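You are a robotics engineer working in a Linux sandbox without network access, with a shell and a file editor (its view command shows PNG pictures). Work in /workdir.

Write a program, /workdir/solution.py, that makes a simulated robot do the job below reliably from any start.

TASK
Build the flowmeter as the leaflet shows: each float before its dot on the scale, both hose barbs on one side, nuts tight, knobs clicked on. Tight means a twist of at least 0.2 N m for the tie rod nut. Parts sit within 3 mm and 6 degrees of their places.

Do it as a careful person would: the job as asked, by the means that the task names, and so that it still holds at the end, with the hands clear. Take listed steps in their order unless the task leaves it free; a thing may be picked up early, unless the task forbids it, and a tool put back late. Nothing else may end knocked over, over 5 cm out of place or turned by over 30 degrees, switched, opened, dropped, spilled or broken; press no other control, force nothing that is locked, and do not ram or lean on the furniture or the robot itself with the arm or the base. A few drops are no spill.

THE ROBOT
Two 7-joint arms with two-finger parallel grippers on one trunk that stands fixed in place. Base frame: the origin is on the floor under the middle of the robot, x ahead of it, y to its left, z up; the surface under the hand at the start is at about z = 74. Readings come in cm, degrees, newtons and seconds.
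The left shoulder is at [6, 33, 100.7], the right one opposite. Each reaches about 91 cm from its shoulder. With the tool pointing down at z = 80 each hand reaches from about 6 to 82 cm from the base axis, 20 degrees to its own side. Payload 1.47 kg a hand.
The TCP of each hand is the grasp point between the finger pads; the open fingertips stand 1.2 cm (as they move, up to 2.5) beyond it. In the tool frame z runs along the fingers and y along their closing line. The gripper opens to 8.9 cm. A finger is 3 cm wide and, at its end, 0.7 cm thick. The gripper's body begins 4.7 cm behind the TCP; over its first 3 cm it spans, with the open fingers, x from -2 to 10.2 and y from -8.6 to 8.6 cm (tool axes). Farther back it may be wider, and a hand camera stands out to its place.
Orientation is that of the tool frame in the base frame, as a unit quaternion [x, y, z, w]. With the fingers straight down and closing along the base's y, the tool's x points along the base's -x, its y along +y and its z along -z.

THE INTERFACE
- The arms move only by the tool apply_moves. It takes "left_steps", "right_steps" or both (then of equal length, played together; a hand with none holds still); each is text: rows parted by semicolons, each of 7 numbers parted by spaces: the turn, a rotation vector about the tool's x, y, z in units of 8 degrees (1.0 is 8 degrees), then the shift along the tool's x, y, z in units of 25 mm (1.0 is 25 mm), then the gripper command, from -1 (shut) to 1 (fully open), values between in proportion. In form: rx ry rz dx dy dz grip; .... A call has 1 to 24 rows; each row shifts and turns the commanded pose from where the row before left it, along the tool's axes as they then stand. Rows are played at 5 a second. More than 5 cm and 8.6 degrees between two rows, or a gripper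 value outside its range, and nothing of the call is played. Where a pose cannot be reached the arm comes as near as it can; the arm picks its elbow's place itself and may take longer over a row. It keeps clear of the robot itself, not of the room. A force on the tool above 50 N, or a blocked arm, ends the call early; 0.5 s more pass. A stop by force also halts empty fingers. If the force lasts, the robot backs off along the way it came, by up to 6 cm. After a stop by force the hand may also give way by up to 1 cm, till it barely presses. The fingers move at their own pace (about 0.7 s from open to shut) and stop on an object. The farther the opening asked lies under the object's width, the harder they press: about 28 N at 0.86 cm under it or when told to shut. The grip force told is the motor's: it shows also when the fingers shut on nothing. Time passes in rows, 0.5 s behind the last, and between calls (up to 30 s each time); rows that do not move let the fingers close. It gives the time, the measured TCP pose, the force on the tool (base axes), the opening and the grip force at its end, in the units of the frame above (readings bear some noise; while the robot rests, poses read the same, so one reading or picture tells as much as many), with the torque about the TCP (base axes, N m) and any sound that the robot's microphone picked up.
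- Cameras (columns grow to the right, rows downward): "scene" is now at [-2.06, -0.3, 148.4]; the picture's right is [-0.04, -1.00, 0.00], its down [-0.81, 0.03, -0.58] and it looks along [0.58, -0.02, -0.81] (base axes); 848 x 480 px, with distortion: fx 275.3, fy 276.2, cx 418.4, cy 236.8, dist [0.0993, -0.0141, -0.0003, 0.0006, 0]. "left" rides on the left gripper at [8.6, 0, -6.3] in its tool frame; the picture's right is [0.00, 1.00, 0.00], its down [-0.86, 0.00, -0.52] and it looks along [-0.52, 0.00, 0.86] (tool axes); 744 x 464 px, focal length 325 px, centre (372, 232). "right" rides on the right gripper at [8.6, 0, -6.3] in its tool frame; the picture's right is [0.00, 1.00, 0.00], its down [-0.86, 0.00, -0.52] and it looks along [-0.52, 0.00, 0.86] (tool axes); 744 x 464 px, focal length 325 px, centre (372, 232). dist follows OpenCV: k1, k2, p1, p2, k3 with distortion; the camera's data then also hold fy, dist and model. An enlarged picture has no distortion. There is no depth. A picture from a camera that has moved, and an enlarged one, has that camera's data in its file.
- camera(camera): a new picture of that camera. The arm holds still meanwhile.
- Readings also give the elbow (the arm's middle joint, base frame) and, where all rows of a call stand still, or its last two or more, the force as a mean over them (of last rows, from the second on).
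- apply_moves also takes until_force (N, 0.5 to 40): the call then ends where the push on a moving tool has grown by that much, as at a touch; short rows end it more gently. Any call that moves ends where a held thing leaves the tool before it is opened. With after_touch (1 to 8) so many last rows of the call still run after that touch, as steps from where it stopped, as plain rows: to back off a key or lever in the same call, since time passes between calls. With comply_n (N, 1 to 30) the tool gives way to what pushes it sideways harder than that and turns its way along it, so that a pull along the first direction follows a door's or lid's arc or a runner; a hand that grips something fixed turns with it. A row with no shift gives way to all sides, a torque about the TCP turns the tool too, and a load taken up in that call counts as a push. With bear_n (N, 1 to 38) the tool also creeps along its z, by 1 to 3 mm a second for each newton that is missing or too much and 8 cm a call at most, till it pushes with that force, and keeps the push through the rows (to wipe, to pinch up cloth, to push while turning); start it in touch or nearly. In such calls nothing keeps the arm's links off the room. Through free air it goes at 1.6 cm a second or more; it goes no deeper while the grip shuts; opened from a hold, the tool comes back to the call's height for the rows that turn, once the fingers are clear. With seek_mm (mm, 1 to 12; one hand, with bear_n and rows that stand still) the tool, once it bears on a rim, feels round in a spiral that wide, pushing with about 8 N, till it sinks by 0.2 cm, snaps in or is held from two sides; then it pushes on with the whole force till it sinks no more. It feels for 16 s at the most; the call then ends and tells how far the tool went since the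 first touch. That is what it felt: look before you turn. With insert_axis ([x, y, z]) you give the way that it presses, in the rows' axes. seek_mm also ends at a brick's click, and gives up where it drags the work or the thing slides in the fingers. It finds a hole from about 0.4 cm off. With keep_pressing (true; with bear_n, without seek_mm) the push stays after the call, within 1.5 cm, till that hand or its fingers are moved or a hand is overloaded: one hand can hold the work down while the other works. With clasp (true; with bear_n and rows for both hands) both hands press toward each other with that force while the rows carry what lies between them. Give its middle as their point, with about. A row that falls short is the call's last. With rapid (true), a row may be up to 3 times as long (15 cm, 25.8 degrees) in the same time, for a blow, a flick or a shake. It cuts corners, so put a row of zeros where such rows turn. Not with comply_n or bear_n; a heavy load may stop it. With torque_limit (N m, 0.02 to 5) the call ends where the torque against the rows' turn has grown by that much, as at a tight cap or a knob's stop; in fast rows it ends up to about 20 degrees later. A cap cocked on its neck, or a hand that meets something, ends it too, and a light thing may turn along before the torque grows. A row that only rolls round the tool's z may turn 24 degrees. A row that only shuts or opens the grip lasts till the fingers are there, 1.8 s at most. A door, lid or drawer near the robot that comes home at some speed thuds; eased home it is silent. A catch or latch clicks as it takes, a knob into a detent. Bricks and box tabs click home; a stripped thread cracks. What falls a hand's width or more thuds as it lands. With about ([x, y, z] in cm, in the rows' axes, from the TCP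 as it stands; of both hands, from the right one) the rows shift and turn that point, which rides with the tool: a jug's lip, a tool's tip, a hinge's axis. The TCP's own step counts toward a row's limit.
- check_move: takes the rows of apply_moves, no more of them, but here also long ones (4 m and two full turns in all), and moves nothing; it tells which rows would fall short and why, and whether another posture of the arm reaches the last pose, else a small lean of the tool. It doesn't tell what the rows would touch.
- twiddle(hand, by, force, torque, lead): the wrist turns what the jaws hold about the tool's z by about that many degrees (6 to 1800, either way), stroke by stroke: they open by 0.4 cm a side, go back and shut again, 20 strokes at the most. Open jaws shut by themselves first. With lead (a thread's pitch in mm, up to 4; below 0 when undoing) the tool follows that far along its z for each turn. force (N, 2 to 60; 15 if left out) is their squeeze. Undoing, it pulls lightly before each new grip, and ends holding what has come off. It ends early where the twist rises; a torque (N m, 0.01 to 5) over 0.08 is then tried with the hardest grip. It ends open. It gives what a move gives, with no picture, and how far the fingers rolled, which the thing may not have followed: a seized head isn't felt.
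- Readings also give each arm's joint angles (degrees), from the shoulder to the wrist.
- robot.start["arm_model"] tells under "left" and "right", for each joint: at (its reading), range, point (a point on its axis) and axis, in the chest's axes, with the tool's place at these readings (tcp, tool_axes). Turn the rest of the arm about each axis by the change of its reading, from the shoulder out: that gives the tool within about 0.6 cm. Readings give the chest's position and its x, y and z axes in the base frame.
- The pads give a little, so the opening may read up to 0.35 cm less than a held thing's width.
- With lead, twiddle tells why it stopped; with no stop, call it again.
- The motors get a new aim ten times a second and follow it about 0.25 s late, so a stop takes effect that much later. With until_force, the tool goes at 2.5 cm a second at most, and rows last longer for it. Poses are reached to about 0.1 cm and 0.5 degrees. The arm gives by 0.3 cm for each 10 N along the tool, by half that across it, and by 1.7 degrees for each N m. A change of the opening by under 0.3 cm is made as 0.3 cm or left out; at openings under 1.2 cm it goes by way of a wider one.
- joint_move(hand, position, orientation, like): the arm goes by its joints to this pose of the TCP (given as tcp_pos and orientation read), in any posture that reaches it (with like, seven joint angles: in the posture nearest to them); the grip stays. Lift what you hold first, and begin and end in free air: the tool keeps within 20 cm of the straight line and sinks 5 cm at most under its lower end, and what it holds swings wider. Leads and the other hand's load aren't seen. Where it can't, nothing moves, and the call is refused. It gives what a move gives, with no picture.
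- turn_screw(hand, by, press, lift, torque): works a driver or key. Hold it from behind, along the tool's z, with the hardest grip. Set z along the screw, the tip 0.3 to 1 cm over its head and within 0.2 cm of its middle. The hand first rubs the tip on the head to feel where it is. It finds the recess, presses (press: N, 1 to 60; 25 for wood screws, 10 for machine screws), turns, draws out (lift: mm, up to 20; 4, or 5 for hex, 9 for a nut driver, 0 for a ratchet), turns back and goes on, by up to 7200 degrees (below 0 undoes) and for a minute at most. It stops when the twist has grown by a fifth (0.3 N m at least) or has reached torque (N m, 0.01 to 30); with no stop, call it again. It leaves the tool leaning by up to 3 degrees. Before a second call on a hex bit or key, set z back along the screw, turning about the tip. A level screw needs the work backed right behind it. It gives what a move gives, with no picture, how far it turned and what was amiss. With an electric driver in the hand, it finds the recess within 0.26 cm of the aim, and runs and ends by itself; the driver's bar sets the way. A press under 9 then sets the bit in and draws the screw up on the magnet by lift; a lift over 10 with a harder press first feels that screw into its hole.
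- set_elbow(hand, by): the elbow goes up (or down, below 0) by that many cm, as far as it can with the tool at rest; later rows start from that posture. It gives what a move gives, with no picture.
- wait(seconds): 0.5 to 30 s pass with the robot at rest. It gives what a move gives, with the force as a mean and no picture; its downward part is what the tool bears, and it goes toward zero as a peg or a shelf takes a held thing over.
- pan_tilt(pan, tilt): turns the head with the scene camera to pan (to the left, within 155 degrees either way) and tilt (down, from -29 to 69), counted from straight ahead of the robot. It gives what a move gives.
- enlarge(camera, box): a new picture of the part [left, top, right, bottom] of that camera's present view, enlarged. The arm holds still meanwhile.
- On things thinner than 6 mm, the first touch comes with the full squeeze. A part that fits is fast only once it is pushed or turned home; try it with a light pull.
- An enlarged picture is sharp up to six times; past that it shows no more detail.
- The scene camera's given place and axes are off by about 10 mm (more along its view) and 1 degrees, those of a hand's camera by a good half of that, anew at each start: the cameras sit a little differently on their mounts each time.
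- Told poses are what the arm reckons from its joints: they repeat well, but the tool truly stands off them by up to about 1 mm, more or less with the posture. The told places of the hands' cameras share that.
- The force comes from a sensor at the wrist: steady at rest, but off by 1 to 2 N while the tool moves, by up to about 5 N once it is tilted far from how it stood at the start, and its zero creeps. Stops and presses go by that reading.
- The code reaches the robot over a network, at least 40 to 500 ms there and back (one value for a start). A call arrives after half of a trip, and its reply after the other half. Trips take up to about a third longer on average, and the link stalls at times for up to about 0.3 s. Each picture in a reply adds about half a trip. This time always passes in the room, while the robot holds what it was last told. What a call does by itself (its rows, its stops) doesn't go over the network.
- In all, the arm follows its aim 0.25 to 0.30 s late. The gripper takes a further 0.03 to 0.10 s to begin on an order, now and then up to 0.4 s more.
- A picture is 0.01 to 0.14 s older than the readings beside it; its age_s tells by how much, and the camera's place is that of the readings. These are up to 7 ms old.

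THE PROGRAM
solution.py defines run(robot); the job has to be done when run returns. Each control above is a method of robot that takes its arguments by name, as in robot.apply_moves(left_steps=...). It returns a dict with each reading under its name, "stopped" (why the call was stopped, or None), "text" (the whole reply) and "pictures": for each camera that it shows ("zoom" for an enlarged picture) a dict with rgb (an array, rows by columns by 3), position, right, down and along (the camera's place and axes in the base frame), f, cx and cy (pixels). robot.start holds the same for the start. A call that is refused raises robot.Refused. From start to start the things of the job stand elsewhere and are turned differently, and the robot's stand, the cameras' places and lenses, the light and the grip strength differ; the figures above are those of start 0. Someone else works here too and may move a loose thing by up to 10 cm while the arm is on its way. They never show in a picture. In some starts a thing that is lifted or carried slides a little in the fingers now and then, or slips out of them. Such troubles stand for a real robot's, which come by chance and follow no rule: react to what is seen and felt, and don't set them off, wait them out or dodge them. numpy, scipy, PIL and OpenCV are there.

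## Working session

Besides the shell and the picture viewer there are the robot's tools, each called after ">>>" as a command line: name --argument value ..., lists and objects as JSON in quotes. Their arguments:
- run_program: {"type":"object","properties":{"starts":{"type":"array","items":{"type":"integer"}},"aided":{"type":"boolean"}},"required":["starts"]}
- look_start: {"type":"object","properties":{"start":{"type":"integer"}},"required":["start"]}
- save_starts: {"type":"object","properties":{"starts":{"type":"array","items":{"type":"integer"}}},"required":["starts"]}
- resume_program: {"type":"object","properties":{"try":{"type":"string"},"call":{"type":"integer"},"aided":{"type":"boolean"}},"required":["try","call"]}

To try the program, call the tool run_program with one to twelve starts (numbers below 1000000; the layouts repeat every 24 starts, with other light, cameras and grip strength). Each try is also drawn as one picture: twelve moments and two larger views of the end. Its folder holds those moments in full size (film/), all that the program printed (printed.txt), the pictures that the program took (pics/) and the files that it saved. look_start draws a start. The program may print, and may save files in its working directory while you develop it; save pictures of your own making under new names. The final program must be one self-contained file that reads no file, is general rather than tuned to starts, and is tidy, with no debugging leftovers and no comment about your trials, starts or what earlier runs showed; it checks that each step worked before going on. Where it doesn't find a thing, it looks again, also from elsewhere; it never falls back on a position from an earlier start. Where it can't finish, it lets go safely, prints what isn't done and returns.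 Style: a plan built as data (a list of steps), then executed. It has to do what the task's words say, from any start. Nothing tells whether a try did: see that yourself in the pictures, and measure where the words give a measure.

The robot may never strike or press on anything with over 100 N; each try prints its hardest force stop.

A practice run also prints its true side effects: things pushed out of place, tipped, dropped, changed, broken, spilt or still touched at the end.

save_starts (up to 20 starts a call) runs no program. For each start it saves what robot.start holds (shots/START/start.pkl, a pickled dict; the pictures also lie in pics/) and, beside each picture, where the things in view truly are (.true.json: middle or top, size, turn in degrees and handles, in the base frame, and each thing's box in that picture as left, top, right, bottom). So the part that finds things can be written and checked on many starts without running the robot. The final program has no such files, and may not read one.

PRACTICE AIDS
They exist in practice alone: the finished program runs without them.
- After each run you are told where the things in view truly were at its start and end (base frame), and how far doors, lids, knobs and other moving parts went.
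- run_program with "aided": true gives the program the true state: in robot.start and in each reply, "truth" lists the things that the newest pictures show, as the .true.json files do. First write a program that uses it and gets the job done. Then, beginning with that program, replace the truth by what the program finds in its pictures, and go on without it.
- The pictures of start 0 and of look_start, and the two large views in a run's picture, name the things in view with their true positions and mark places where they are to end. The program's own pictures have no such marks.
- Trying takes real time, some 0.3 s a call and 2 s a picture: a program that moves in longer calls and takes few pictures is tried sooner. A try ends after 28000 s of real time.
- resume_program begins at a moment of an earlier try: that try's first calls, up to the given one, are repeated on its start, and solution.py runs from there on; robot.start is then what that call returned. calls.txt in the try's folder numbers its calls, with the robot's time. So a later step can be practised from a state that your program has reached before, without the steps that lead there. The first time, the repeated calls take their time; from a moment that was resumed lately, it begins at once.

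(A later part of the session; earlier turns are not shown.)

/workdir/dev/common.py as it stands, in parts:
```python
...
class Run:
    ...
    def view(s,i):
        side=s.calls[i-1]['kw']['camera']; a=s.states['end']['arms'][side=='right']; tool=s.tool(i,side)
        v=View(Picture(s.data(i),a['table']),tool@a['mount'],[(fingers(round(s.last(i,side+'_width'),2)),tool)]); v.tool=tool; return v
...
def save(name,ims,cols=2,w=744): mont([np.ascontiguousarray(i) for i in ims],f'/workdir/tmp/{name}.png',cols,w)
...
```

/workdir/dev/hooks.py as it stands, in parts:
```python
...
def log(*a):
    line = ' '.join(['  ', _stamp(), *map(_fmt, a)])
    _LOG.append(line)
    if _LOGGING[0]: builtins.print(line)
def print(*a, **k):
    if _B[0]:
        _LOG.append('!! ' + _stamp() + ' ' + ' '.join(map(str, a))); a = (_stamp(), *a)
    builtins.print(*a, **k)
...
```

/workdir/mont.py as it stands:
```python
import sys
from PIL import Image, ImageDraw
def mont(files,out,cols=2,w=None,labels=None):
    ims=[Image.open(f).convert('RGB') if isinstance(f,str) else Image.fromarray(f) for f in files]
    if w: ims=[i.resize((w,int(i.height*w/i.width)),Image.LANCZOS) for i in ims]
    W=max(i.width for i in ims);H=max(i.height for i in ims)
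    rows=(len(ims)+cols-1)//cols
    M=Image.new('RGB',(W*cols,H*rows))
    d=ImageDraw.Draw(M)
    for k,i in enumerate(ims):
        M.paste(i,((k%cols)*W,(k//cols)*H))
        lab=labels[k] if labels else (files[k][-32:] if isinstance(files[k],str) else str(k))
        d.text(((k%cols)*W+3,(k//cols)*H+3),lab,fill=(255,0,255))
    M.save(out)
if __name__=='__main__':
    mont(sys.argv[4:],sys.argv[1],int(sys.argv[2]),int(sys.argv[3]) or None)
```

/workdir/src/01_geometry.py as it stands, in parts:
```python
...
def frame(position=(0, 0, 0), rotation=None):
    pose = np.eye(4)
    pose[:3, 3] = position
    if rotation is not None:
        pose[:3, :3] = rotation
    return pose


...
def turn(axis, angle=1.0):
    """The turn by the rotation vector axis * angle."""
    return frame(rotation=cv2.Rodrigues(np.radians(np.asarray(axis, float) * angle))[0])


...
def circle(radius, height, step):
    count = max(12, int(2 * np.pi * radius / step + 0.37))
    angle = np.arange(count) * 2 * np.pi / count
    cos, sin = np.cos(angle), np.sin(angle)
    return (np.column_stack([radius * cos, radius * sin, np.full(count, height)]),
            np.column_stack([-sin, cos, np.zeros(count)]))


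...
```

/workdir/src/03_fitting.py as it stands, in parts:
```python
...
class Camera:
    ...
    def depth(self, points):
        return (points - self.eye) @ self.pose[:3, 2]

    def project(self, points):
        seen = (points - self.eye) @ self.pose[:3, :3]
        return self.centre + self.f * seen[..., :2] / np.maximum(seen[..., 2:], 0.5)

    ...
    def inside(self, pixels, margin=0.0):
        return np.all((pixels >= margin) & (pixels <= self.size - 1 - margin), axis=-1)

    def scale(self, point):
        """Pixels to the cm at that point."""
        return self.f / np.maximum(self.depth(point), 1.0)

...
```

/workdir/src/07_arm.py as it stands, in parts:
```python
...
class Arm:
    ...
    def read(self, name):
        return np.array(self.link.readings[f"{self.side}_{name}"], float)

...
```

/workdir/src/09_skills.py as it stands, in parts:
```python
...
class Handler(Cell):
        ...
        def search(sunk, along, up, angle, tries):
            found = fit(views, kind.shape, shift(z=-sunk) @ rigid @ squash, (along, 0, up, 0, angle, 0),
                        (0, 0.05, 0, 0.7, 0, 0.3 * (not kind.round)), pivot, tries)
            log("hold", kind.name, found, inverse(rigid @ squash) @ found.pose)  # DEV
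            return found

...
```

```bash
cd /workdir && sed -n '/== seal cup 3/,/== flow tube 1/p;/== scale plate/,$p' runs/015_start26/log.txt | cut -c1-230; echo; sed -n '/== float 1/,$p' runs/015_start46/log.txt | grep -v locate | cut -c1-230
```

```text
== seal cup 3  call 75  t 150 cpu 34
   [81 169s] examine seal cup sup 0.96/321 [ 70.53 -13.3   74.  ] rot [0. 0. 0.]
   [81 169s] plan right seal cup cost 4.4 lean 8/8 pick [ 70.7  -13.3   76.89] hdg -0/165 hold [0.21 0.   2.9 ] to [48.09 15.79 76.9 ]
   [84 180s] examine seal cup sup 0.95/281 [ 70.43 -13.42  73.88] rot [0. 0. 0.]
   [84 180s] plan right seal cup cost 3.9 lean 8/8 pick [ 70.6  -13.42  76.88] hdg -0/-60 hold [0.22 0.   2.99] to [48.33 15.6  77.  ]
   [87 189s] grip seal cup 1.84 28.5 [-0.1 -0.4  2.6]
   [91 199s] hold seal cup sup 0.95/534 [-0.13  0.    0.16] rot [ 0.1  0.8 -0. ]
   [91 199s] hold seal cup sup 0.95/534 [-0.13  0.    0.16] rot [ 0.1  0.8 -0. ]
   [94 207s]   felt [-0.01  0.01  0.06] [-0.1  0.3  0.6]
   [98 215s] examine seal cup sup 0.98/314 [48.26 15.81 73.98] rot [0. 0. 0.]
   [98 215s] plan right seal cup cost 5.8 lean 15/15 pick [48.79 15.67 78.06] hdg -15/-30 hold [-1.59  0.    3.8 ] to [57.87  2.15 80.74]
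   [104 225s] grip seal cup 1.92 27.9 [-0.3  0.5  1.2]
   [105 227s]   robot: ['stopped in row 10 (right hand): the held thing left the tool; the commanded pose is now the measured one']
!! [105 227s] seal cup 3: the seal cup has slipped out of the fingers
   [110 238s] examine seal cup sup 0.97/310 [48.21 15.73 73.98] rot [0. 0. 0.]
   [110 238s] plan right seal cup cost 5.8 lean 15/15 pick [48.59 16.12 78.07] hdg 45/30 hold [-1.59  0.    3.8 ] to [58.11  2.79 80.74]
   [116 247s] grip seal cup 1.89 27.8 [0.3 0.1 1.4]
   [120 253s] hold seal cup sup 0.88/649 [ 0.01  0.01 -0.03] rot [ 0.5  0.6 -0. ]
   [120 253s] hold seal cup sup 0.88/649 [ 0.01  0.01 -0.04] rot [ 0.5  0.7 -0. ]
   [120 253s] refit base sup 0.95/1355 [-0.29  0.02 -0.06] rot [ 0.4 -0.1  0. ]
   [123 262s]   felt [-0.03  0.04  0.71] [ 4.2  2.7 -0.1]
   [125 266s]   felt [ 0.03 -0.04  0.28] [ 3.7  2.7 -0.9]
   [128 269s] verify seal cup sup 0.96/299 [-0.03 -0.03 -0.04] rot [-0.5  0.  -0. ]
== flow tube 1  call 128  t 269 cpu 54
== scale plate  call 302  t 625 cpu 106
   [304 630s] refit stand sup 0.94/654 [0.02 0.03 0.03] rot [ 0.1 -0.  -0.4]
   [304 630s] plan right scale plate cost 2.9 lean 0/0 pick [ 64.94 -15.65  86.17] hdg -93/0 hold [ 1.9   0.   11.56] to [51.75  5.13 87.73]
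   [307 637s] grip scale plate 0.41 25.3 [ 0.7 -0.2  0.2]
   [311 646s] refit base sup 0.83/1967 [-0.04  0.15  0.15] rot [-0.   0.2 -0.4]
   [313 654s]   square [ 0.11 -0.01  0.59] [ 0.6 -0.5  1.4]
   [320 664s]   lead-in [-0.21 -0.05 -0.4 ] -1.0 [ 0.6 -0.2 -0.5] [0.02 0.09 0.  ]
   [322 668s]   felt [-0.18 -0.06  0.87] [-0.4  0.3  0.8]
   [326 670s] refit base sup 0.82/2022 [-0.   -0.03 -0.02] rot [0.  0.  0.1]
   [329 680s]   square [0.03 0.07 0.02] [ 0.6 -0.2  1. ]
   [336 690s]   lead-in [ 0.06 -0.03 -0.37] -1.0 [0.  0.  0.8] [-0.03  0.12  0.01]
   [338 694s]   felt [0.11 0.02 1.03] [-0.1  0.   1.2]
   [342 697s] refit base sup 0.82/2003 [ 0.   -0.02 -0.03] rot [-0.2  0.1  0.4]
   [345 705s]   square [0.09 0.14 0.81] [ 0.4 -0.1  0.4]
   [351 714s]   lead-in [-0.19 -0.04 -0.44] -1.0 [ 0.4 -0.2 -0.7] [0.02 0.06 0.01]
   [353 719s]   felt [-0.12 -0.1   0.22] [-0.1 -0.4  1.3]
   [357 725s] refit base sup 0.63/1116 [0.05 0.23 0.16] rot [ 0.3 -0.3 -0.4]
   [358 725s] verify scale plate sup 0.36/157 [ 0.03 -0.02  0.  ] rot [ 0.2 -0.4 -0. ]
   [358 725s] wide scale plate sup 0.72/126 [-0.53  0.32  0.77] rot [3.3 3.8 0.1]
   [361 732s] refit base sup 0.72/1009 [-0.21 -0.14 -0.24] rot [0.3 0.3 0.1]
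   [362 732s] verify scale plate sup 0.25/129 [ 0.01 -0.02 -0.01] rot [0.4 0.3 0. ]
   [362 732s] wide scale plate sup 0.90/136 [-1.12 -0.03  0.74] rot [-0.1  8.2  0.2]
   [365 739s] refit base sup 0.72/1145 [-0.09 -0.03 -0.03] rot [0.  0.3 0.2]
   [366 739s] verify scale plate sup 0.31/146 [-0.03 -0.01 -0.01] rot [-0.1 -0.2  0. ]
   [366 739s] wide scale plate sup 0.78/179 [-1.01  0.09  1.29] rot [1. 8. 0.]
!! [366 739s] scale plate: the scale plate does not sit right
   [369 746s] refit base sup 0.79/1229 [-0.05 -0.13  0.07] rot [-0.3  0.2  0. ]
   [369 746s] plan right scale plate cost 5.9 lean 4/7 pick [51.99  5.95 89.24] hdg -180/180 hold [-0.62  0.   11.72] to [51.38  5.21 87.74]
!! [372 754s] scale plate: the fingers met something on their way down to the scale plate
   [375 759s] refit base sup 0.80/1232 [ 0.04  0.03 -0.01] rot [-0.  -0.   0.1]
   [375 759s] plan right scale plate cost 10.1 lean 9/1 pick [52.25  5.98 89.21] hdg -180/180 hold [-1.9   0.   11.56] to [51.61  5.15 87.81]
!! [378 766s] scale plate: the fingers met something on their way down to the scale plate
   [385 786s] refit base sup 0.82/1317 [0.32 0.03 0.07] rot [-0.1 -0.4 -0.2]
   [385 786s] plan left scale plate cost 9.5 lean 9/1 pick [52.47  6.04 89.26] hdg -0/-0 hold [ 1.9   0.   11.56] to [51.63  5.18 87.8 ]
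   [387 791s] refit base sup 0.82/1320 [0.05 0.02 0.05] rot [ 0.1 -0.2  0.2]
   [387 791s] plan left scale plate cost 9.4 lean 9/1 pick [52.47  6.03 89.31] hdg -0/-0 hold [ 1.9   0.   11.56] to [51.63  5.18 87.8 ]
!! [390 798s] scale plate: the fingers met something on their way down to the scale plate
   [393 804s] refit base sup 0.84/1299 [-0.03 -0.04 -0.06] rot [-0.1 -0.1 -0.2]
   [393 804s] plan left scale plate cost 13.2 lean 9/0 pick [56.19  6.01 88.72] hdg -0/-0 hold [-1.9  -0.   11.56] to [55.66  5.23 87.9 ]
!! [396 811s] scale plate: the fingers met something on their way down to the scale plate
   [402 830s] refit base sup 0.79/1253 [-0.32  0.05  0.04] rot [0.1 0.5 0.1]
   [402 830s] plan right scale plate cost 13.8 lean 9/0 pick [51.83  6.04 89.35] hdg 180/180 hold [-2.3   0.   11.56] to [51.42  5.22 87.82]
   [405 838s] grip scale plate 0.41 25.9 [0.7 0.  0.4]
   [409 843s] refit base sup 0.83/1900 [ 0.08 -0.08 -0.06] rot [ 0.1 -0.  -0.2]
   [414 852s]   square [0.1  0.06 1.21] [ 0.5 -0.1  0.9]
   [416 854s]   robot: ['stopped in row 1 (right hand): the held thing left the tool; the commanded pose is now the measured one']
!! [416 854s] scale plate: the right hand did not arrive: stopped in row 1 (right hand): the held thing left the tool; the commanded pose is now the measured one
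!! [422 872s] Not done: scale plate, valve block, nut 1, nut 2, knob 1, knob 2, knob 3, stand back
!! [422 872s] END cpu 145

== float 1  call 166  t 366 cpu 72
   [168 371s] examine blue float sup 0.89/103 [54.43 35.63 73.99] rot [0. 0. 0.]
   [168 371s] plan left blue float cost 0.7 lean 0/1 pick [54.43 35.63 77.4 ] hdg 30/-5 hold [0.   0.   3.41] to [51.94 -8.03 89.87]
   [171 377s] grip blue float 1.15 27.9 [0.1 0.1 0.3]
   [173 383s]   robot: ['heard: thud', 'stopped in row 11 (left hand): the held thing left the tool; the commanded pose is now the measured one']
!! [173 383s] float 1: the left hand did not arrive: stopped in row 11 (left hand): the held thing left the tool; the commanded pose is now the measured one
!! [209 473s] float 1: no blue float is to be found
!! [249 572s] float 1: no blue float is to be found
!! [289 678s] float 1: no blue float is to be found
!! [327 783s] float 1: no blue float is to be found
!! [365 884s] float 1: no blue float is to be found
!! [367 893s] Not done: float 1, float 2, float 3, float stop 1, float stop 2, float stop 3, tube guard, scale plate, valve block, nut 1, nut 2, knob 1, knob 2, knob 3, stand back
!! [367 893s] END cpu 203
```

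```bash
cd /workdir && cat > tmp/f3.py <<'E'
exec(open('dev/common.py').read())
np.set_printoptions(precision=1)
for pre,c in (('015_start33',29),('015_start33',83),('015_start31',87),('015_start46',173),('015_start26',105)):
    R=Run(pre); k=R.calls[c-1]; key=[x for x in k['kw'] if 'steps' in x][0]; side=key.split('_')[0]
    p=R.calls[c-2]['aims'][side=='right'].copy(); print(pre,c,side,'from',p[:3,3],'stop at',k['reply'][side+'_tcp_pos'],k['reply']['stopped'][:20])
    out=[]
    for r in k['kw'][key].split(';'):
        v=np.array(r.split(),float); p=p@frame(v[3:6]*2.5)@turn(v[:3]*8); out.append(str(p[:3,3]))
    print('  ',*out)
    print('  rim',R.states['end']['rim'].round(2).tolist())
E
python tmp/f3.py; ls runs/015_start33 runs/015_start33/film
```

```text
015_start33 29 right from [51.  -6.7 81.3] stop at [53.51, -59.29, 89.41] stopped in row 21 (r
   [51.  -6.7 84.8] [51.  -6.7 88.3] [51.  -6.7 91.8] [51.  -6.7 95.3] [51.  -6.7 95.3] [ 53.2 -10.4  95.2] [ 55.  -14.2  95.1] [ 56.5 -18.1  95.1] [ 57.7 -22.2  95.1] [ 58.5 -26.3  95. ] [ 59.  -30.5  95. ] [ 59.2 -34.7  95. ] [ 59.1 -39.   95. ] [ 58.6 -43.2  95. ] [ 57.8 -47.3  95.1] [ 56.7 -51.4  95.1] [ 55.2 -55.4  95.2] [ 53.5 -59.2  95.3] [ 53.5 -59.2  95.3] [ 53.5 -59.2  91.3] [ 53.5 -59.2  87.3] [ 53.5 -59.2  83.3] [ 53.5 -59.2  79.4]
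  rim [[-1.0, 0.0, 41.5], [1.0, -0.01, -110.24], [0.0, 1.0, -53.25], [1.0, -0.0, -110.5], [0.71, 0.71, -115.26], [0.71, -0.71, -121.09], [-0.71, -0.71, -19.45], [-0.59, -0.81, -31.81], [0.0, -1.0, -86.25], [-0.45, -0.89, -46.17], [0.45, -0.89, -110.13], [0.52, -0.85, -112.19]]
015_start33 83 right from [ 58.2 -34.1  82.3] stop at [59.6, -24.92, 97.93] stopped in row 8 (ri
   [ 58.2 -34.1  86.2] [ 58.2 -34.1  90.1] [ 58.2 -34.1  93.9] [ 58.2 -34.1  97.8] [ 58.2 -34.1  97.8] [ 59.1 -29.7  97.9] [ 59.6 -25.2  97.9] [ 59.7 -20.7  97.9] [ 59.4 -16.3  97.8] [ 58.7 -11.8  97.8] [ 58.7 -11.8  97.8] [ 58.7 -11.8  94.3] [ 58.7 -11.8  90.8] [ 58.7 -11.8  87.3] [ 58.7 -11.8  83.8]
  rim [[-1.0, 0.0, 41.5], [1.0, -0.01, -110.24], [0.0, 1.0, -53.25], [1.0, -0.0, -110.5], [0.71, 0.71, -115.26], [0.71, -0.71, -121.09], [-0.71, -0.71, -19.45], [-0.59, -0.81, -31.81], [0.0, -1.0, -86.25], [-0.45, -0.89, -46.17], [0.45, -0.89, -110.13], [0.52, -0.85, -112.19]]
015_start31 87 left from [55.1 -6.  82.6] stop at [59.12, 3.73, 84.01] stopped in row 9 (le
   [55.1 -6.  85.9] [55.1 -6.  85.9] [55.3 -5.3 85.4] [55.6 -4.3 85. ] [56.1 -3.  84.9] [56.8 -1.2 85.2] [57.7  1.1 85.9] [57.7  1.1 85.9] [59.2  3.7 83.9]
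  rim [[-0.36, -0.93, -40.49], [-1.0, 0.0, 41.5], [-0.07, 1.0, -59.88], [1.0, -0.0, -110.5], [0.99, 0.12, -116.62], [0.04, 1.0, -66.59], [0.39, -0.92, -97.99], [-0.0, -1.0, -72.75], [0.0, 1.0, -63.75], [0.02, 1.0, -65.2]]
015_start46 173 left from [54.4 35.6 81.9] stop at [57.81, 10.36, 93.2] stopped in row 11 (l
   [54.4 35.6 85.5] [54.4 35.6 89.1] [54.4 35.6 92.7] [54.4 35.6 92.7] [55.9 31.8 92.9] [57.1 27.8 93. ] [57.9 23.8 93.1] [58.3 19.7 93.2] [58.3 15.6 93.2] [58.1 11.5 93.2] [57.5  7.4 93.2] [56.5  3.4 93.1] [55.3 -0.5 93. ] [53.7 -4.3 92.8] [51.9 -8.  92.7]
  rim [[-1.0, -0.01, 40.8], [0.51, -0.86, -108.71], [-1.0, 0.0, 40.75], [-0.71, -0.71, -19.98], [-0.0, -1.0, -81.75], [0.45, -0.89, -106.77], [-0.45, 0.89, -28.73], [1.0, -0.0, -111.25], [1.0, 0.01, -110.7], [0.71, 0.71, -114.2], [1.0, 0.02, -110.87], [-0.32, -0.95, -55.18], [-0.37, -0.93, -49.77], [0.12, 0.99, -65.61], [0.0, 1.0, -53.25]]
015_start26 105 right from [48.7 15.7 78.1] stop at [48.76, 15.59, 82.08] stopped in row 10 (r
   [48.7 15.7 78.5] [48.7 15.7 79. ] [48.7 15.7 79.4] [48.7 15.7 79.9] [48.7 15.7 80.3] [48.7 15.7 80.8] [48.7 15.7 81.2] [48.7 15.7 81.7] [48.7 15.7 82.1] [48.7 15.7 82.6]
  rim [[1.0, -0.0, -99.25], [-0.03, 1.0, -71.61], [0.84, 0.54, -115.92], [-1.0, -0.05, 30.38], [-0.99, -0.11, 27.58], [-1.0, 0.0, 31.0], [-1.0, 0.05, 27.88], [0.0, 1.0, -73.5], [0.07, 1.0, -78.64], [0.45, -0.89, -87.32], [0.33, -0.94, -78.1], [-0.44, -0.9, -30.03], [0.0, -1.0, -61.5]]
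runs/015_start33:
calls.txt
film
film.png
log.txt
pics
printed.txt
rec.pkl
solution.py

runs/015_start33/film:
00_0s.png
01_34s.png
02_57s.png
03_96s.png
04_128s.png
05_163s.png
06_205s.png
07_262s.png
08_327s.png
09_453s.png
10_562s.png
11_686s.png
```

View /workdir/runs/015_start33/film.png

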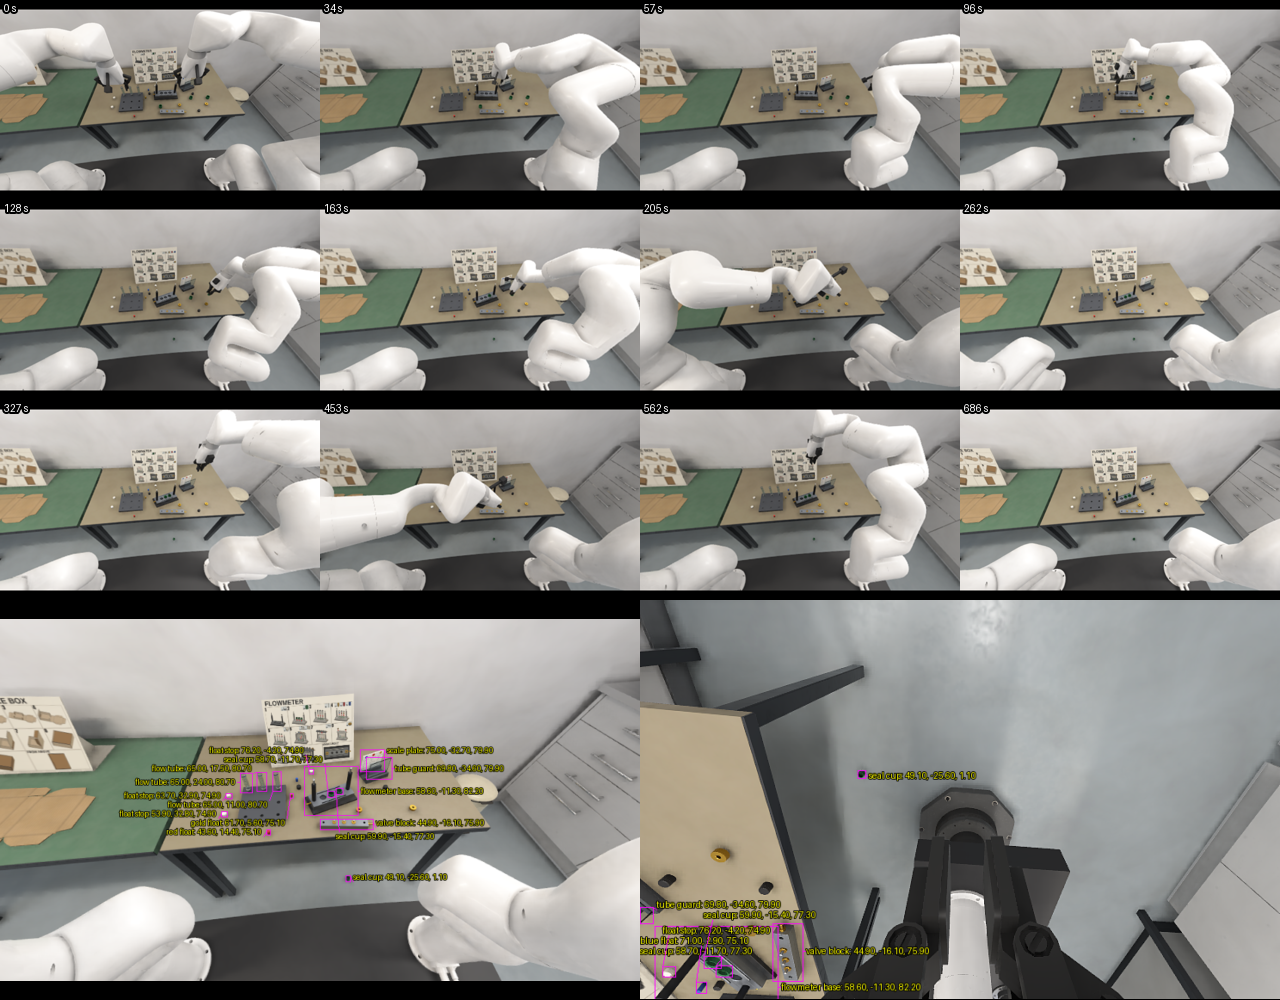

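```bash
cd /workdir && python dev/stats.py 015 | cut -c1-220; python - <<'E'
import glob,re
for f in sorted(glob.glob('/workdir/runs/015*/log.txt')):
    L=open(f).read().split('\n'); n=0; out=[]
    for i,l in enumerate(L):
        if re.search(r'\] grip ',l) and 'tie rod' not in l: n+=1
        m=re.search(r'\] hold (.*?) sup ([\d.]+)/\d+ \[(.*?)\] rot \[(.*?)\]',l)
        if m and 'hold' in L[i-1][:25]:
            p=[float(x) for x in m[3].split()]; r=[float(x) for x in m[4].split()]; s0=float(re.search(r'sup ([\d.]+)',L[i-1])[1])
            if (max(map(abs,p))>.3 or abs(r[1])>3) and float(m[2])>s0-.02: out.append((n,l[3:12],m[1],s0,m[2],p,r[1]))
        if 'left the tool' in l and 'robot:' in l: out.append((n,l[3:12],'OUT'))
        if m:=re.search(r'square \[(.*?)\]',l):
            out.append((n,'sq',m[1].split()[2]))
    print(f[14:26],n); [print('    ',*o) for o in out]
E
```

```text
examine cup 42 [0.93 0.96 0.98]
examine float 33 [0.43 0.9  0.96]
examine knob 29 [0.83 0.93 0.96]
examine nut 21 [0.86 0.9  0.93]
examine stop 31 [0.68 0.84 0.92]
felt block 14 z [-0.09  0.17] [1.95 2.09 2.96 2.99 3.   3.  ] xy sd [0.05 0.03]
felt cup 36 z [-0.12  0.06] [0.84 0.85 0.85 0.87 0.9  0.95] xy sd [0.03 0.04]
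felt float 28 z [-0.08 -0.01] [0.07 0.08 0.08 0.09 0.09 0.12] xy sd [0.04 0.03]
felt guard 9 z [-0.06  0.01] [0.   0.01 0.01 0.02 0.04 0.05] xy sd [0.07 0.08]
felt knob 29 z [-0.3   0.24] [0.34 0.36 0.38 0.4  0.41 0.42] xy sd [0.03 0.03]
felt nut 19 z [-0.1   0.01] [0.04 0.07 0.09 0.11 0.13 0.14] xy sd [0.06 0.05]
felt plate 9 z [-0.04  0.02] [0.   0.02 0.02 0.03 0.04 0.87] xy sd [0.09 0.05]
felt stop 29 z [-0.14  0.02] [0.05 0.07 0.07 0.08 0.09 0.09] xy sd [0.05 0.05]
felt tube 30 z [-0.21  0.08] [0.14 0.14 0.14 0.15 0.15 0.17] xy sd [0.05 0.04]
hold block 14 sup [0.84 0.89 0.89] 0.92 med [ 0.    0.   -0.01 -0.05  0.    0.  ] mad [0.08 0.02 0.06 0.23 0.45 0.15] max [0.13 0.03 0.48 0.4  0.9  0.2 ]
hold cup 36 sup [0.86 0.88 0.88] 0.92 med [0.   0.   0.03 0.05 0.25 0.  ] mad [0.04 0.01 0.05 0.38 0.38 0.  ] max [0.17 0.06 0.26 1.   1.   0.  ]
hold float 28 sup [0.8  0.82 0.83] 0.87 med [ 0.01  0.    0.   -0.05  0.15  0.  ] mad [0.05 0.01 0.06 0.23 0.53 0.  ] max [0.3  0.02 0.14 0.4  5.7  0.  ]
hold knob 29 sup [0.39 0.94 0.94] 0.96 med [ 0.04  0.   -0.01 -0.1   0.    0.  ] mad [0.04 0.01 0.04 0.15 0.45 0.  ] max [0.18 0.03 0.14 0.5  2.3  0.  ]
hold nut 19 sup [0.91 0.93 0.93] 0.95 med [0.04 0.   0.   0.   0.2  0.  ] mad [0.03 0.01 0.01 0.3  0.6  0.  ] max [0.13 0.02 0.13 0.7  1.1  0.  ]
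hold stop 29 sup [0.78 0.83 0.85] 0.9 med [ 0.02  0.    0.02 -0.1   0.2   0.  ] mad [0.03 0.01 0.05 0.3  0.6  0.  ] max [0.11 0.02 0.11 0.6  1.3  0.  ]
hold tube 30 sup [0.89 0.9  0.91] 0.93 med [-0.01 -0.01  0.07 -0.05 -0.6   0.  ] mad [0.05 0.04 0.05 0.23 0.38 0.  ] max [0.15 0.07 0.34 0.5  1.2  0.  ]
inspect tube 30 sup [0.8  0.82 0.84] 0.87 med [ 0.01 -0.01  0.05 -0.2   0.    0.  ] mad [0.01 0.01 0.01 0.15 0.15 0.  ] max [0.06 0.08 0.07 0.5  0.3  0.  ]
mouth cup 30 sup [0.94 0.95 0.95] 0.98 med [ 0.   -0.01  0.    0.    0.    0.  ] mad [0.03 0.04 0.   0.   0.   0.  ] max [0.05 0.05 0.   0.   0.   0.  ]
mouth tube 54 sup [0.82 0.82 0.82] 0.87 med [-0.01 -0.01  0.    0.    0.    0.  ] mad [0.03 0.03 0.   0.   0.   0.  ] max [0.21 0.3  0.   0.   0.   0.  ]
refit base 292 sup [0.54 0.54 0.59] 0.85 med [ 0.01  0.   -0.01  0.    0.    0.  ] mad [0.07 0.08 0.07 0.15 0.15 0.15] max [0.82 0.66 0.24 0.8  0.7  4.2 ]
refit block 14 sup [0.92 0.93 0.93] 0.95 med [ 0.03 -0.01 -0.02  0.   -0.1  -0.05] mad [0.07 0.04 0.05 0.   0.08 0.08] max [0.28 0.46 0.11 0.   0.2  0.4 ]
refit rack 30 sup [0.81 0.81 0.83] 0.9 med [-0.01  0.01 -0.01  0.1   0.    0.  ] mad [0.07 0.08 0.04 0.15 0.15 0.15] max [0.18 0.62 0.14 0.7  0.3  0.3 ]
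refit stand 20 sup [0.81 0.82 0.83] 0.86 med [ 0.01  0.01 -0.01  0.    0.   -0.05] mad [0.08 0.04 0.04 0.15 0.   0.38] max [0.38 0.29 0.1  0.2  0.2  0.4 ]
verify block 8 sup [0.86 0.89 0.89] 0.91 med [ 0.03  0.01  0.04 -0.25 -0.25  0.  ] mad [0.08 0.06 0.08 0.38 0.23 0.15] max [0.19 0.1  0.24 0.8  0.6  0.3 ]
verify cup 32 sup [0.92 0.94 0.94] 0.96 med [ 0.02 -0.01 -0.04 -0.1   0.    0.  ] mad [0.03 0.04 0.05 0.15 0.15 0.  ] max [0.08 0.1  0.12 0.5  0.5  0.  ]
verify guard 10 sup [0.58 0.6  0.62] 0.7 med [ 0.01 -0.01 -0.03  0.   -0.05 -0.05] mad [0.04 0.04 0.04 0.15 0.23 0.23] max [0.06 0.07 0.11 0.3  0.7  0.4 ]
verify knob 24 sup [0.87 0.88 0.88] 0.94 med [ 0.02  0.01 -0.03 -0.1  -0.2   0.  ] mad [0.03 0.01 0.05 0.15 0.15 0.  ] max [0.06 0.05 0.08 0.6  0.6  0.  ]
verify nut 16 sup [0.86 0.86 0.87] 0.94 med [ 0.04 -0.01 -0.02  0.1  -0.05  0.  ] mad [0.08 0.1  0.04 0.23 0.6  0.  ] max [0.18 0.12 0.19 0.7  0.8  0.  ]
verify plate 11 sup [0.25 0.31 0.36] 0.87 med [ 0.03 -0.01 -0.01  0.    0.    0.  ] mad [0.03 0.01 0.01 0.15 0.45 0.15] max [0.08 0.06 0.08 0.5  0.4  0.2 ]
verify stop 27 sup [0.75 0.77 0.78] 0.84 med [-0.04  0.04  0.06  0.    0.1   0.  ] mad [0.06 0.06 0.04 0.15 0.3  0.  ] max [0.2  0.16 0.16 0.4  0.6  0.  ]
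verify tube 30 sup [0.85 0.86 0.87] 0.9 med [-0.04  0.    0.1   0.   -0.2   0.  ] mad [0.02 0.03 0.04 0.15 0.15 0.  ] max [0.16 0.14 0.17 0.2  0.5  0.  ]
width block 14 [3.19 3.2  3.21]
width cup 40 [1.83 1.88 1.93]
width float 29 [1.15 1.2  1.21]
width guard 9 [0.39 0.4  0.41]
width knob 29 [1.95 1.96 2.  ]
width nut 20 [0.   2.55 2.61]
width plate 10 [0.39 0.4  0.41]
width rod 16 [1.76 1.77 1.81]
width stop 30 [0.   1.99 2.01]
width tube 30 [1.91 1.99 2.01]
015_start24/ 21
     7 [140 308s blue float 0.87 0.88 [0.31, 0.01, 0.01] -0.9
     13 sq -0.04
     14 sq -0.02
015_start26/ 17
     4 [105 227s OUT
     15 sq -0.13
     16 sq 0.59
     16 sq 0.02
     16 sq 0.81
     17 sq 1.21
     17 [416 854s OUT
015_start28/ 23
     14 sq -0.13
     15 sq 0.03
015_start31/ 5
     3 [87 242s] OUT
     4 [154 411s seal cup 0.93 0.93 [-0.18, -0.01, 0.1] 4.4
015_start32/ 23
     13 sq -0.07
     14 sq 0.02
     20 [402 1050 knob 0.39 0.94 [-0.94, 0.0, -0.53] -2.3
015_start33/ 4
     1 [29 57s]  OUT
     3 [83 166s] OUT
015_start36/ 23
     14 sq -0.06
     15 sq -0.16
015_start38/ 22
     15 sq -0.11
     16 sq -0.09
015_start40/ 20
     5 [99 203s] flow tube 0.89 0.89 [0.1, 0.03, -0.45] -0.8
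     13 sq -0.07
     14 sq -0.12
015_start41/ 22
     7 [143 355s blue float 0.8 0.81 [0.17, 0.01, -0.15] 7.4
     15 sq -0.05
     16 sq 0.09
015_start45/ 23
     12 [256 595s gold float 0.94 0.95 [0.28, -0.0, -0.16] -6.1
     16 sq -0.02
     17 sq 0.07
015_start46/ 8
     8 [173 383s OUT
```

```bash
cd /workdir && grep -h -E "square|lead-in|== (tube guard|scale)" -A1 runs/015*/log.txt | grep -E "square|lead-in|felt|==" | cut -c1-150 | head -120
```

```text
== tube guard  call 233  t 492 cpu 81
   [248 531s]   square [ 0.07  0.02 -0.04] [-0.3  0.3  0.6]
   [254 540s]   lead-in [ 0.05  0.02 -0.45] 1.0 [ 0.2 -0.8  0.1] [-0.22 -0.01  0.01]
   [256 545s]   felt [-0.07  0.03  0.04] [0.2 0.  0.5]
== scale plate  call 262  t 553 cpu 87
   [278 592s]   square [ 0.04  0.03 -0.02] [-0.1  0.4  0.6]
   [282 599s]   lead-in [ 0.02 -0.01 -0.5 ] 1.0 [0. 0. 0.] [-0.12 -0.05  0.  ]
   [284 604s]   felt [ 0.01  0.06 -0.02] [ 0.1 -0.3  0.7]
== tube guard  call 275  t 566 cpu 99
   [289 604s]   square [-0.03  0.05 -0.13] [0.2 0.  0.4]
   [295 613s]   lead-in [-0.13 -0.01 -0.5 ] -1.0 [ 1.8  0.  -0.3] [0.   0.02 0.  ]
   [297 618s]   felt [-0.17  0.01 -0.01] [0.  0.  1.2]
== scale plate  call 302  t 625 cpu 106
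   [313 654s]   square [ 0.11 -0.01  0.59] [ 0.6 -0.5  1.4]
   [320 664s]   lead-in [-0.21 -0.05 -0.4 ] -1.0 [ 0.6 -0.2 -0.5] [0.02 0.09 0.  ]
   [322 668s]   felt [-0.18 -0.06  0.87] [-0.4  0.3  0.8]
   [329 680s]   square [0.03 0.07 0.02] [ 0.6 -0.2  1. ]
   [336 690s]   lead-in [ 0.06 -0.03 -0.37] -1.0 [0.  0.  0.8] [-0.03  0.12  0.01]
   [338 694s]   felt [0.11 0.02 1.03] [-0.1  0.   1.2]
   [345 705s]   square [0.09 0.14 0.81] [ 0.4 -0.1  0.4]
   [351 714s]   lead-in [-0.19 -0.04 -0.44] -1.0 [ 0.4 -0.2 -0.7] [0.02 0.06 0.01]
   [353 719s]   felt [-0.12 -0.1   0.22] [-0.1 -0.4  1.3]
   [414 852s]   square [0.1  0.06 1.21] [ 0.5 -0.1  0.9]
== tube guard  call 278  t 524 cpu 91
   [292 560s]   square [-0.03  0.02 -0.13] [0.7 0.4 0.3]
   [296 566s]   lead-in [ 0.13  0.02 -0.48] 1.0 [ 1.6  1.1 -0.2] [ 0.11 -0.07  0.  ]
   [298 571s]   felt [-0.13 -0.04  0.05] [0.4 0.5 1. ]
== scale plate  call 303  t 578 cpu 97
   [314 603s]   square [0.03 0.04 0.03] [0.2 0.1 0.5]
   [321 612s]   lead-in [ 0.05 -0.05 -0.45] 1.0 [ 1.6  0.3 -1.4] [ 0.02 -0.03  0.03]
   [323 617s]   felt [-0.12 -0.02 -0.04] [0.2 0.2 1.3]
== tube guard  call 246  t 471 cpu 84
   [260 501s]   square [-0.04  0.04 -0.07] [0.1 0.  0.4]
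   [264 507s]   lead-in [ 0.    0.04 -0.46] 1.0 [-1.   1.3 -1. ] [ 0.16 -0.02  0.  ]
   [266 512s]   felt [ 0.05 -0.02 -0.06] [-0.8 -0.2  3.7]
== scale plate  call 271  t 519 cpu 92
   [285 550s]   square [ 0.17 -0.06  0.02] [-0.2  0.6 -0.1]
   [289 556s]   lead-in [ 0.02 -0.   -0.56] 1.0 [-0.6  0.7 -0.9] [ 0.08 -0.08  0.  ]
   [291 562s]   felt [ 0.   -0.1   0.02] [0.1 0.4 1.1]
== tube guard  call 262  t 566 cpu 91
   [280 609s]   square [ 0.07  0.02 -0.06] [ 0.  -0.2  1.1]
   [287 619s]   lead-in [-0.09 -0.02 -0.41] -1.0 [ 1.2  1.8 -0.1] [ 0.17 -0.19  0.  ]
   [289 625s]   felt [-0.07 -0.12  0.01] [0.8 1.7 5.2]
== scale plate  call 294  t 633 cpu 98
   [306 668s]   square [-0.05 -0.   -0.16] [ 0.3 -0.1  1. ]
   [313 680s]   lead-in [-0.06  0.04 -0.57] -1.0 [0.3 0.6 0. ] [-0.02  0.01  0.  ]
   [315 686s]   felt [-0.11 -0.07  0.04] [0.1 0.2 1.1]
== tube guard  call 300  t 689 cpu 108
   [316 731s]   square [-0.05  0.02 -0.11] [-0.1  0.3  0.2]
   [322 740s]   lead-in [ 0.01 -0.01 -0.42] -1.0 [ 0.7  0.6 -0.6] [ 0.02 -0.15  0.03]
   [324 746s]   felt [-0.03  0.    0.02] [-0.1  0.8  1.3]
== scale plate  call 332  t 757 cpu 116
   [347 791s]   square [ 0.08  0.   -0.09] [-0.5  0.1  0.4]
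   [353 802s]   lead-in [-0.01  0.   -0.48] -1.0 [ 0.5 -0.1  0.1] [ 0.   -0.16  0.02]
   [355 807s]   felt [-0.   -0.01  0.03] [ 0.9 -0.1  0.4]
== tube guard  call 222  t 444 cpu 85
   [234 469s]   square [ 0.03  0.01 -0.07] [-0.2 -0.5  0.3]
   [238 475s]   lead-in [ 0.11 -0.08 -0.42] 1.0 [ 1.1  0.5 -0.7] [ 0.2  -0.09  0.  ]
   [240 480s]   felt [-0.09 -0.08  0.  ] [-0.1  0.3  0.9]
== scale plate  call 245  t 486 cpu 90
   [256 511s]   square [ 0.06  0.05 -0.12] [ 0.2 -0.5  0.2]
   [263 521s]   lead-in [ 0.07 -0.05 -0.53] 1.0 [ 1.1  0.7 -0.5] [0.16 0.01 0.02]
   [265 526s]   felt [-0.1  -0.07  0.02] [0.4 0.3 0.6]
== tube guard  call 280  t 686 cpu 102
   [296 725s]   square [ 0.07  0.1  -0.05] [-0.3 -0.1  0.7]
   [303 737s]   lead-in [ 0.19  0.03 -0.51] 1.0 [0.2 1.  0. ] [0.04 0.05 0.01]
   [305 742s]   felt [-0.01 -0.23 -0.01] [ 0.2 -0.3  0.6]
== scale plate  call 310  t 750 cpu 110
   [322 781s]   square [-0.07  0.1   0.09] [0.3 0.  0.3]
   [327 791s]   lead-in [-0.04  0.03 -0.49] 1.0 [ 0.1  1.3 -0.6] [0.21 0.01 0.  ]
   [329 796s]   felt [0.09 0.   0.  ] [ 0.  -0.3  4.3]
== tube guard  call 317  t 740 cpu 101
   [335 784s]   square [-0.06  0.06 -0.02] [-0.1 -0.2  0.5]
   [342 794s]   lead-in [ 0.06  0.03 -0.34] 1.0 [-1.1  1.6 -0.1] [0.19 0.07 0.  ]
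   [344 800s]   felt [ 0.02 -0.07  0.01] [-0.2  0.3  0.7]
== scale plate  call 349  t 806 cpu 108
   [363 838s]   square [0.04 0.03 0.07] [-0.1  0.2  0.6]
   [368 846s]   lead-in [ 0.03 -0.   -0.55] 1.0 [-0.4  1.4 -0.6] [0.16 0.08 0.02]
   [370 852s]   felt [ 0.08 -0.03 -0.  ] [0.  0.1 0.5]
```

```bash
cd /workdir && cat > tmp/f4.py <<'E'
exec(open('dev/common.py').read())
ims=[]
for pre,a,b,P in (('015_start46',173,209,[58.5,17.6,76.6]),('015_start31',87,135,[58.8,3.2,78.3]),('015_start26',350,422,[53.6,8,80])):
    R=Run(pre); c=[]
    for i in R.files:
        if a<i<=b:
            v=R.view(i); p=np.array(P)
            if v.inside(v.project(p),40) and v.depth(p)>0: c.append((v.scale(p),i,v))
    if pre.endswith('26'): c=[x for x in c if x[1] in (358,362,408)]
    for s,i,v in sorted(c,key=lambda x:-x[0])[:3]:
        print(pre,i,s); im=v.picture.rgb.copy(); cv2.circle(im,tuple(int(u) for u in v.project(np.array(P))),int(2.5*s),(255,0,255),1); ims.append(im)
save('a',ims,3,620)
E
python tmp/f4.py
```

```text
015_start46 192 9.303888341673934
015_start46 185 9.29007940159746
015_start46 196 9.23281687674206
015_start31 132 59.66646100327121
015_start31 112 59.45052220241307
015_start31 131 20.366585975521296
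015_start26 362 16.340444310273316
015_start26 358 16.024922562894886
015_start26 408 14.893951592110922
```

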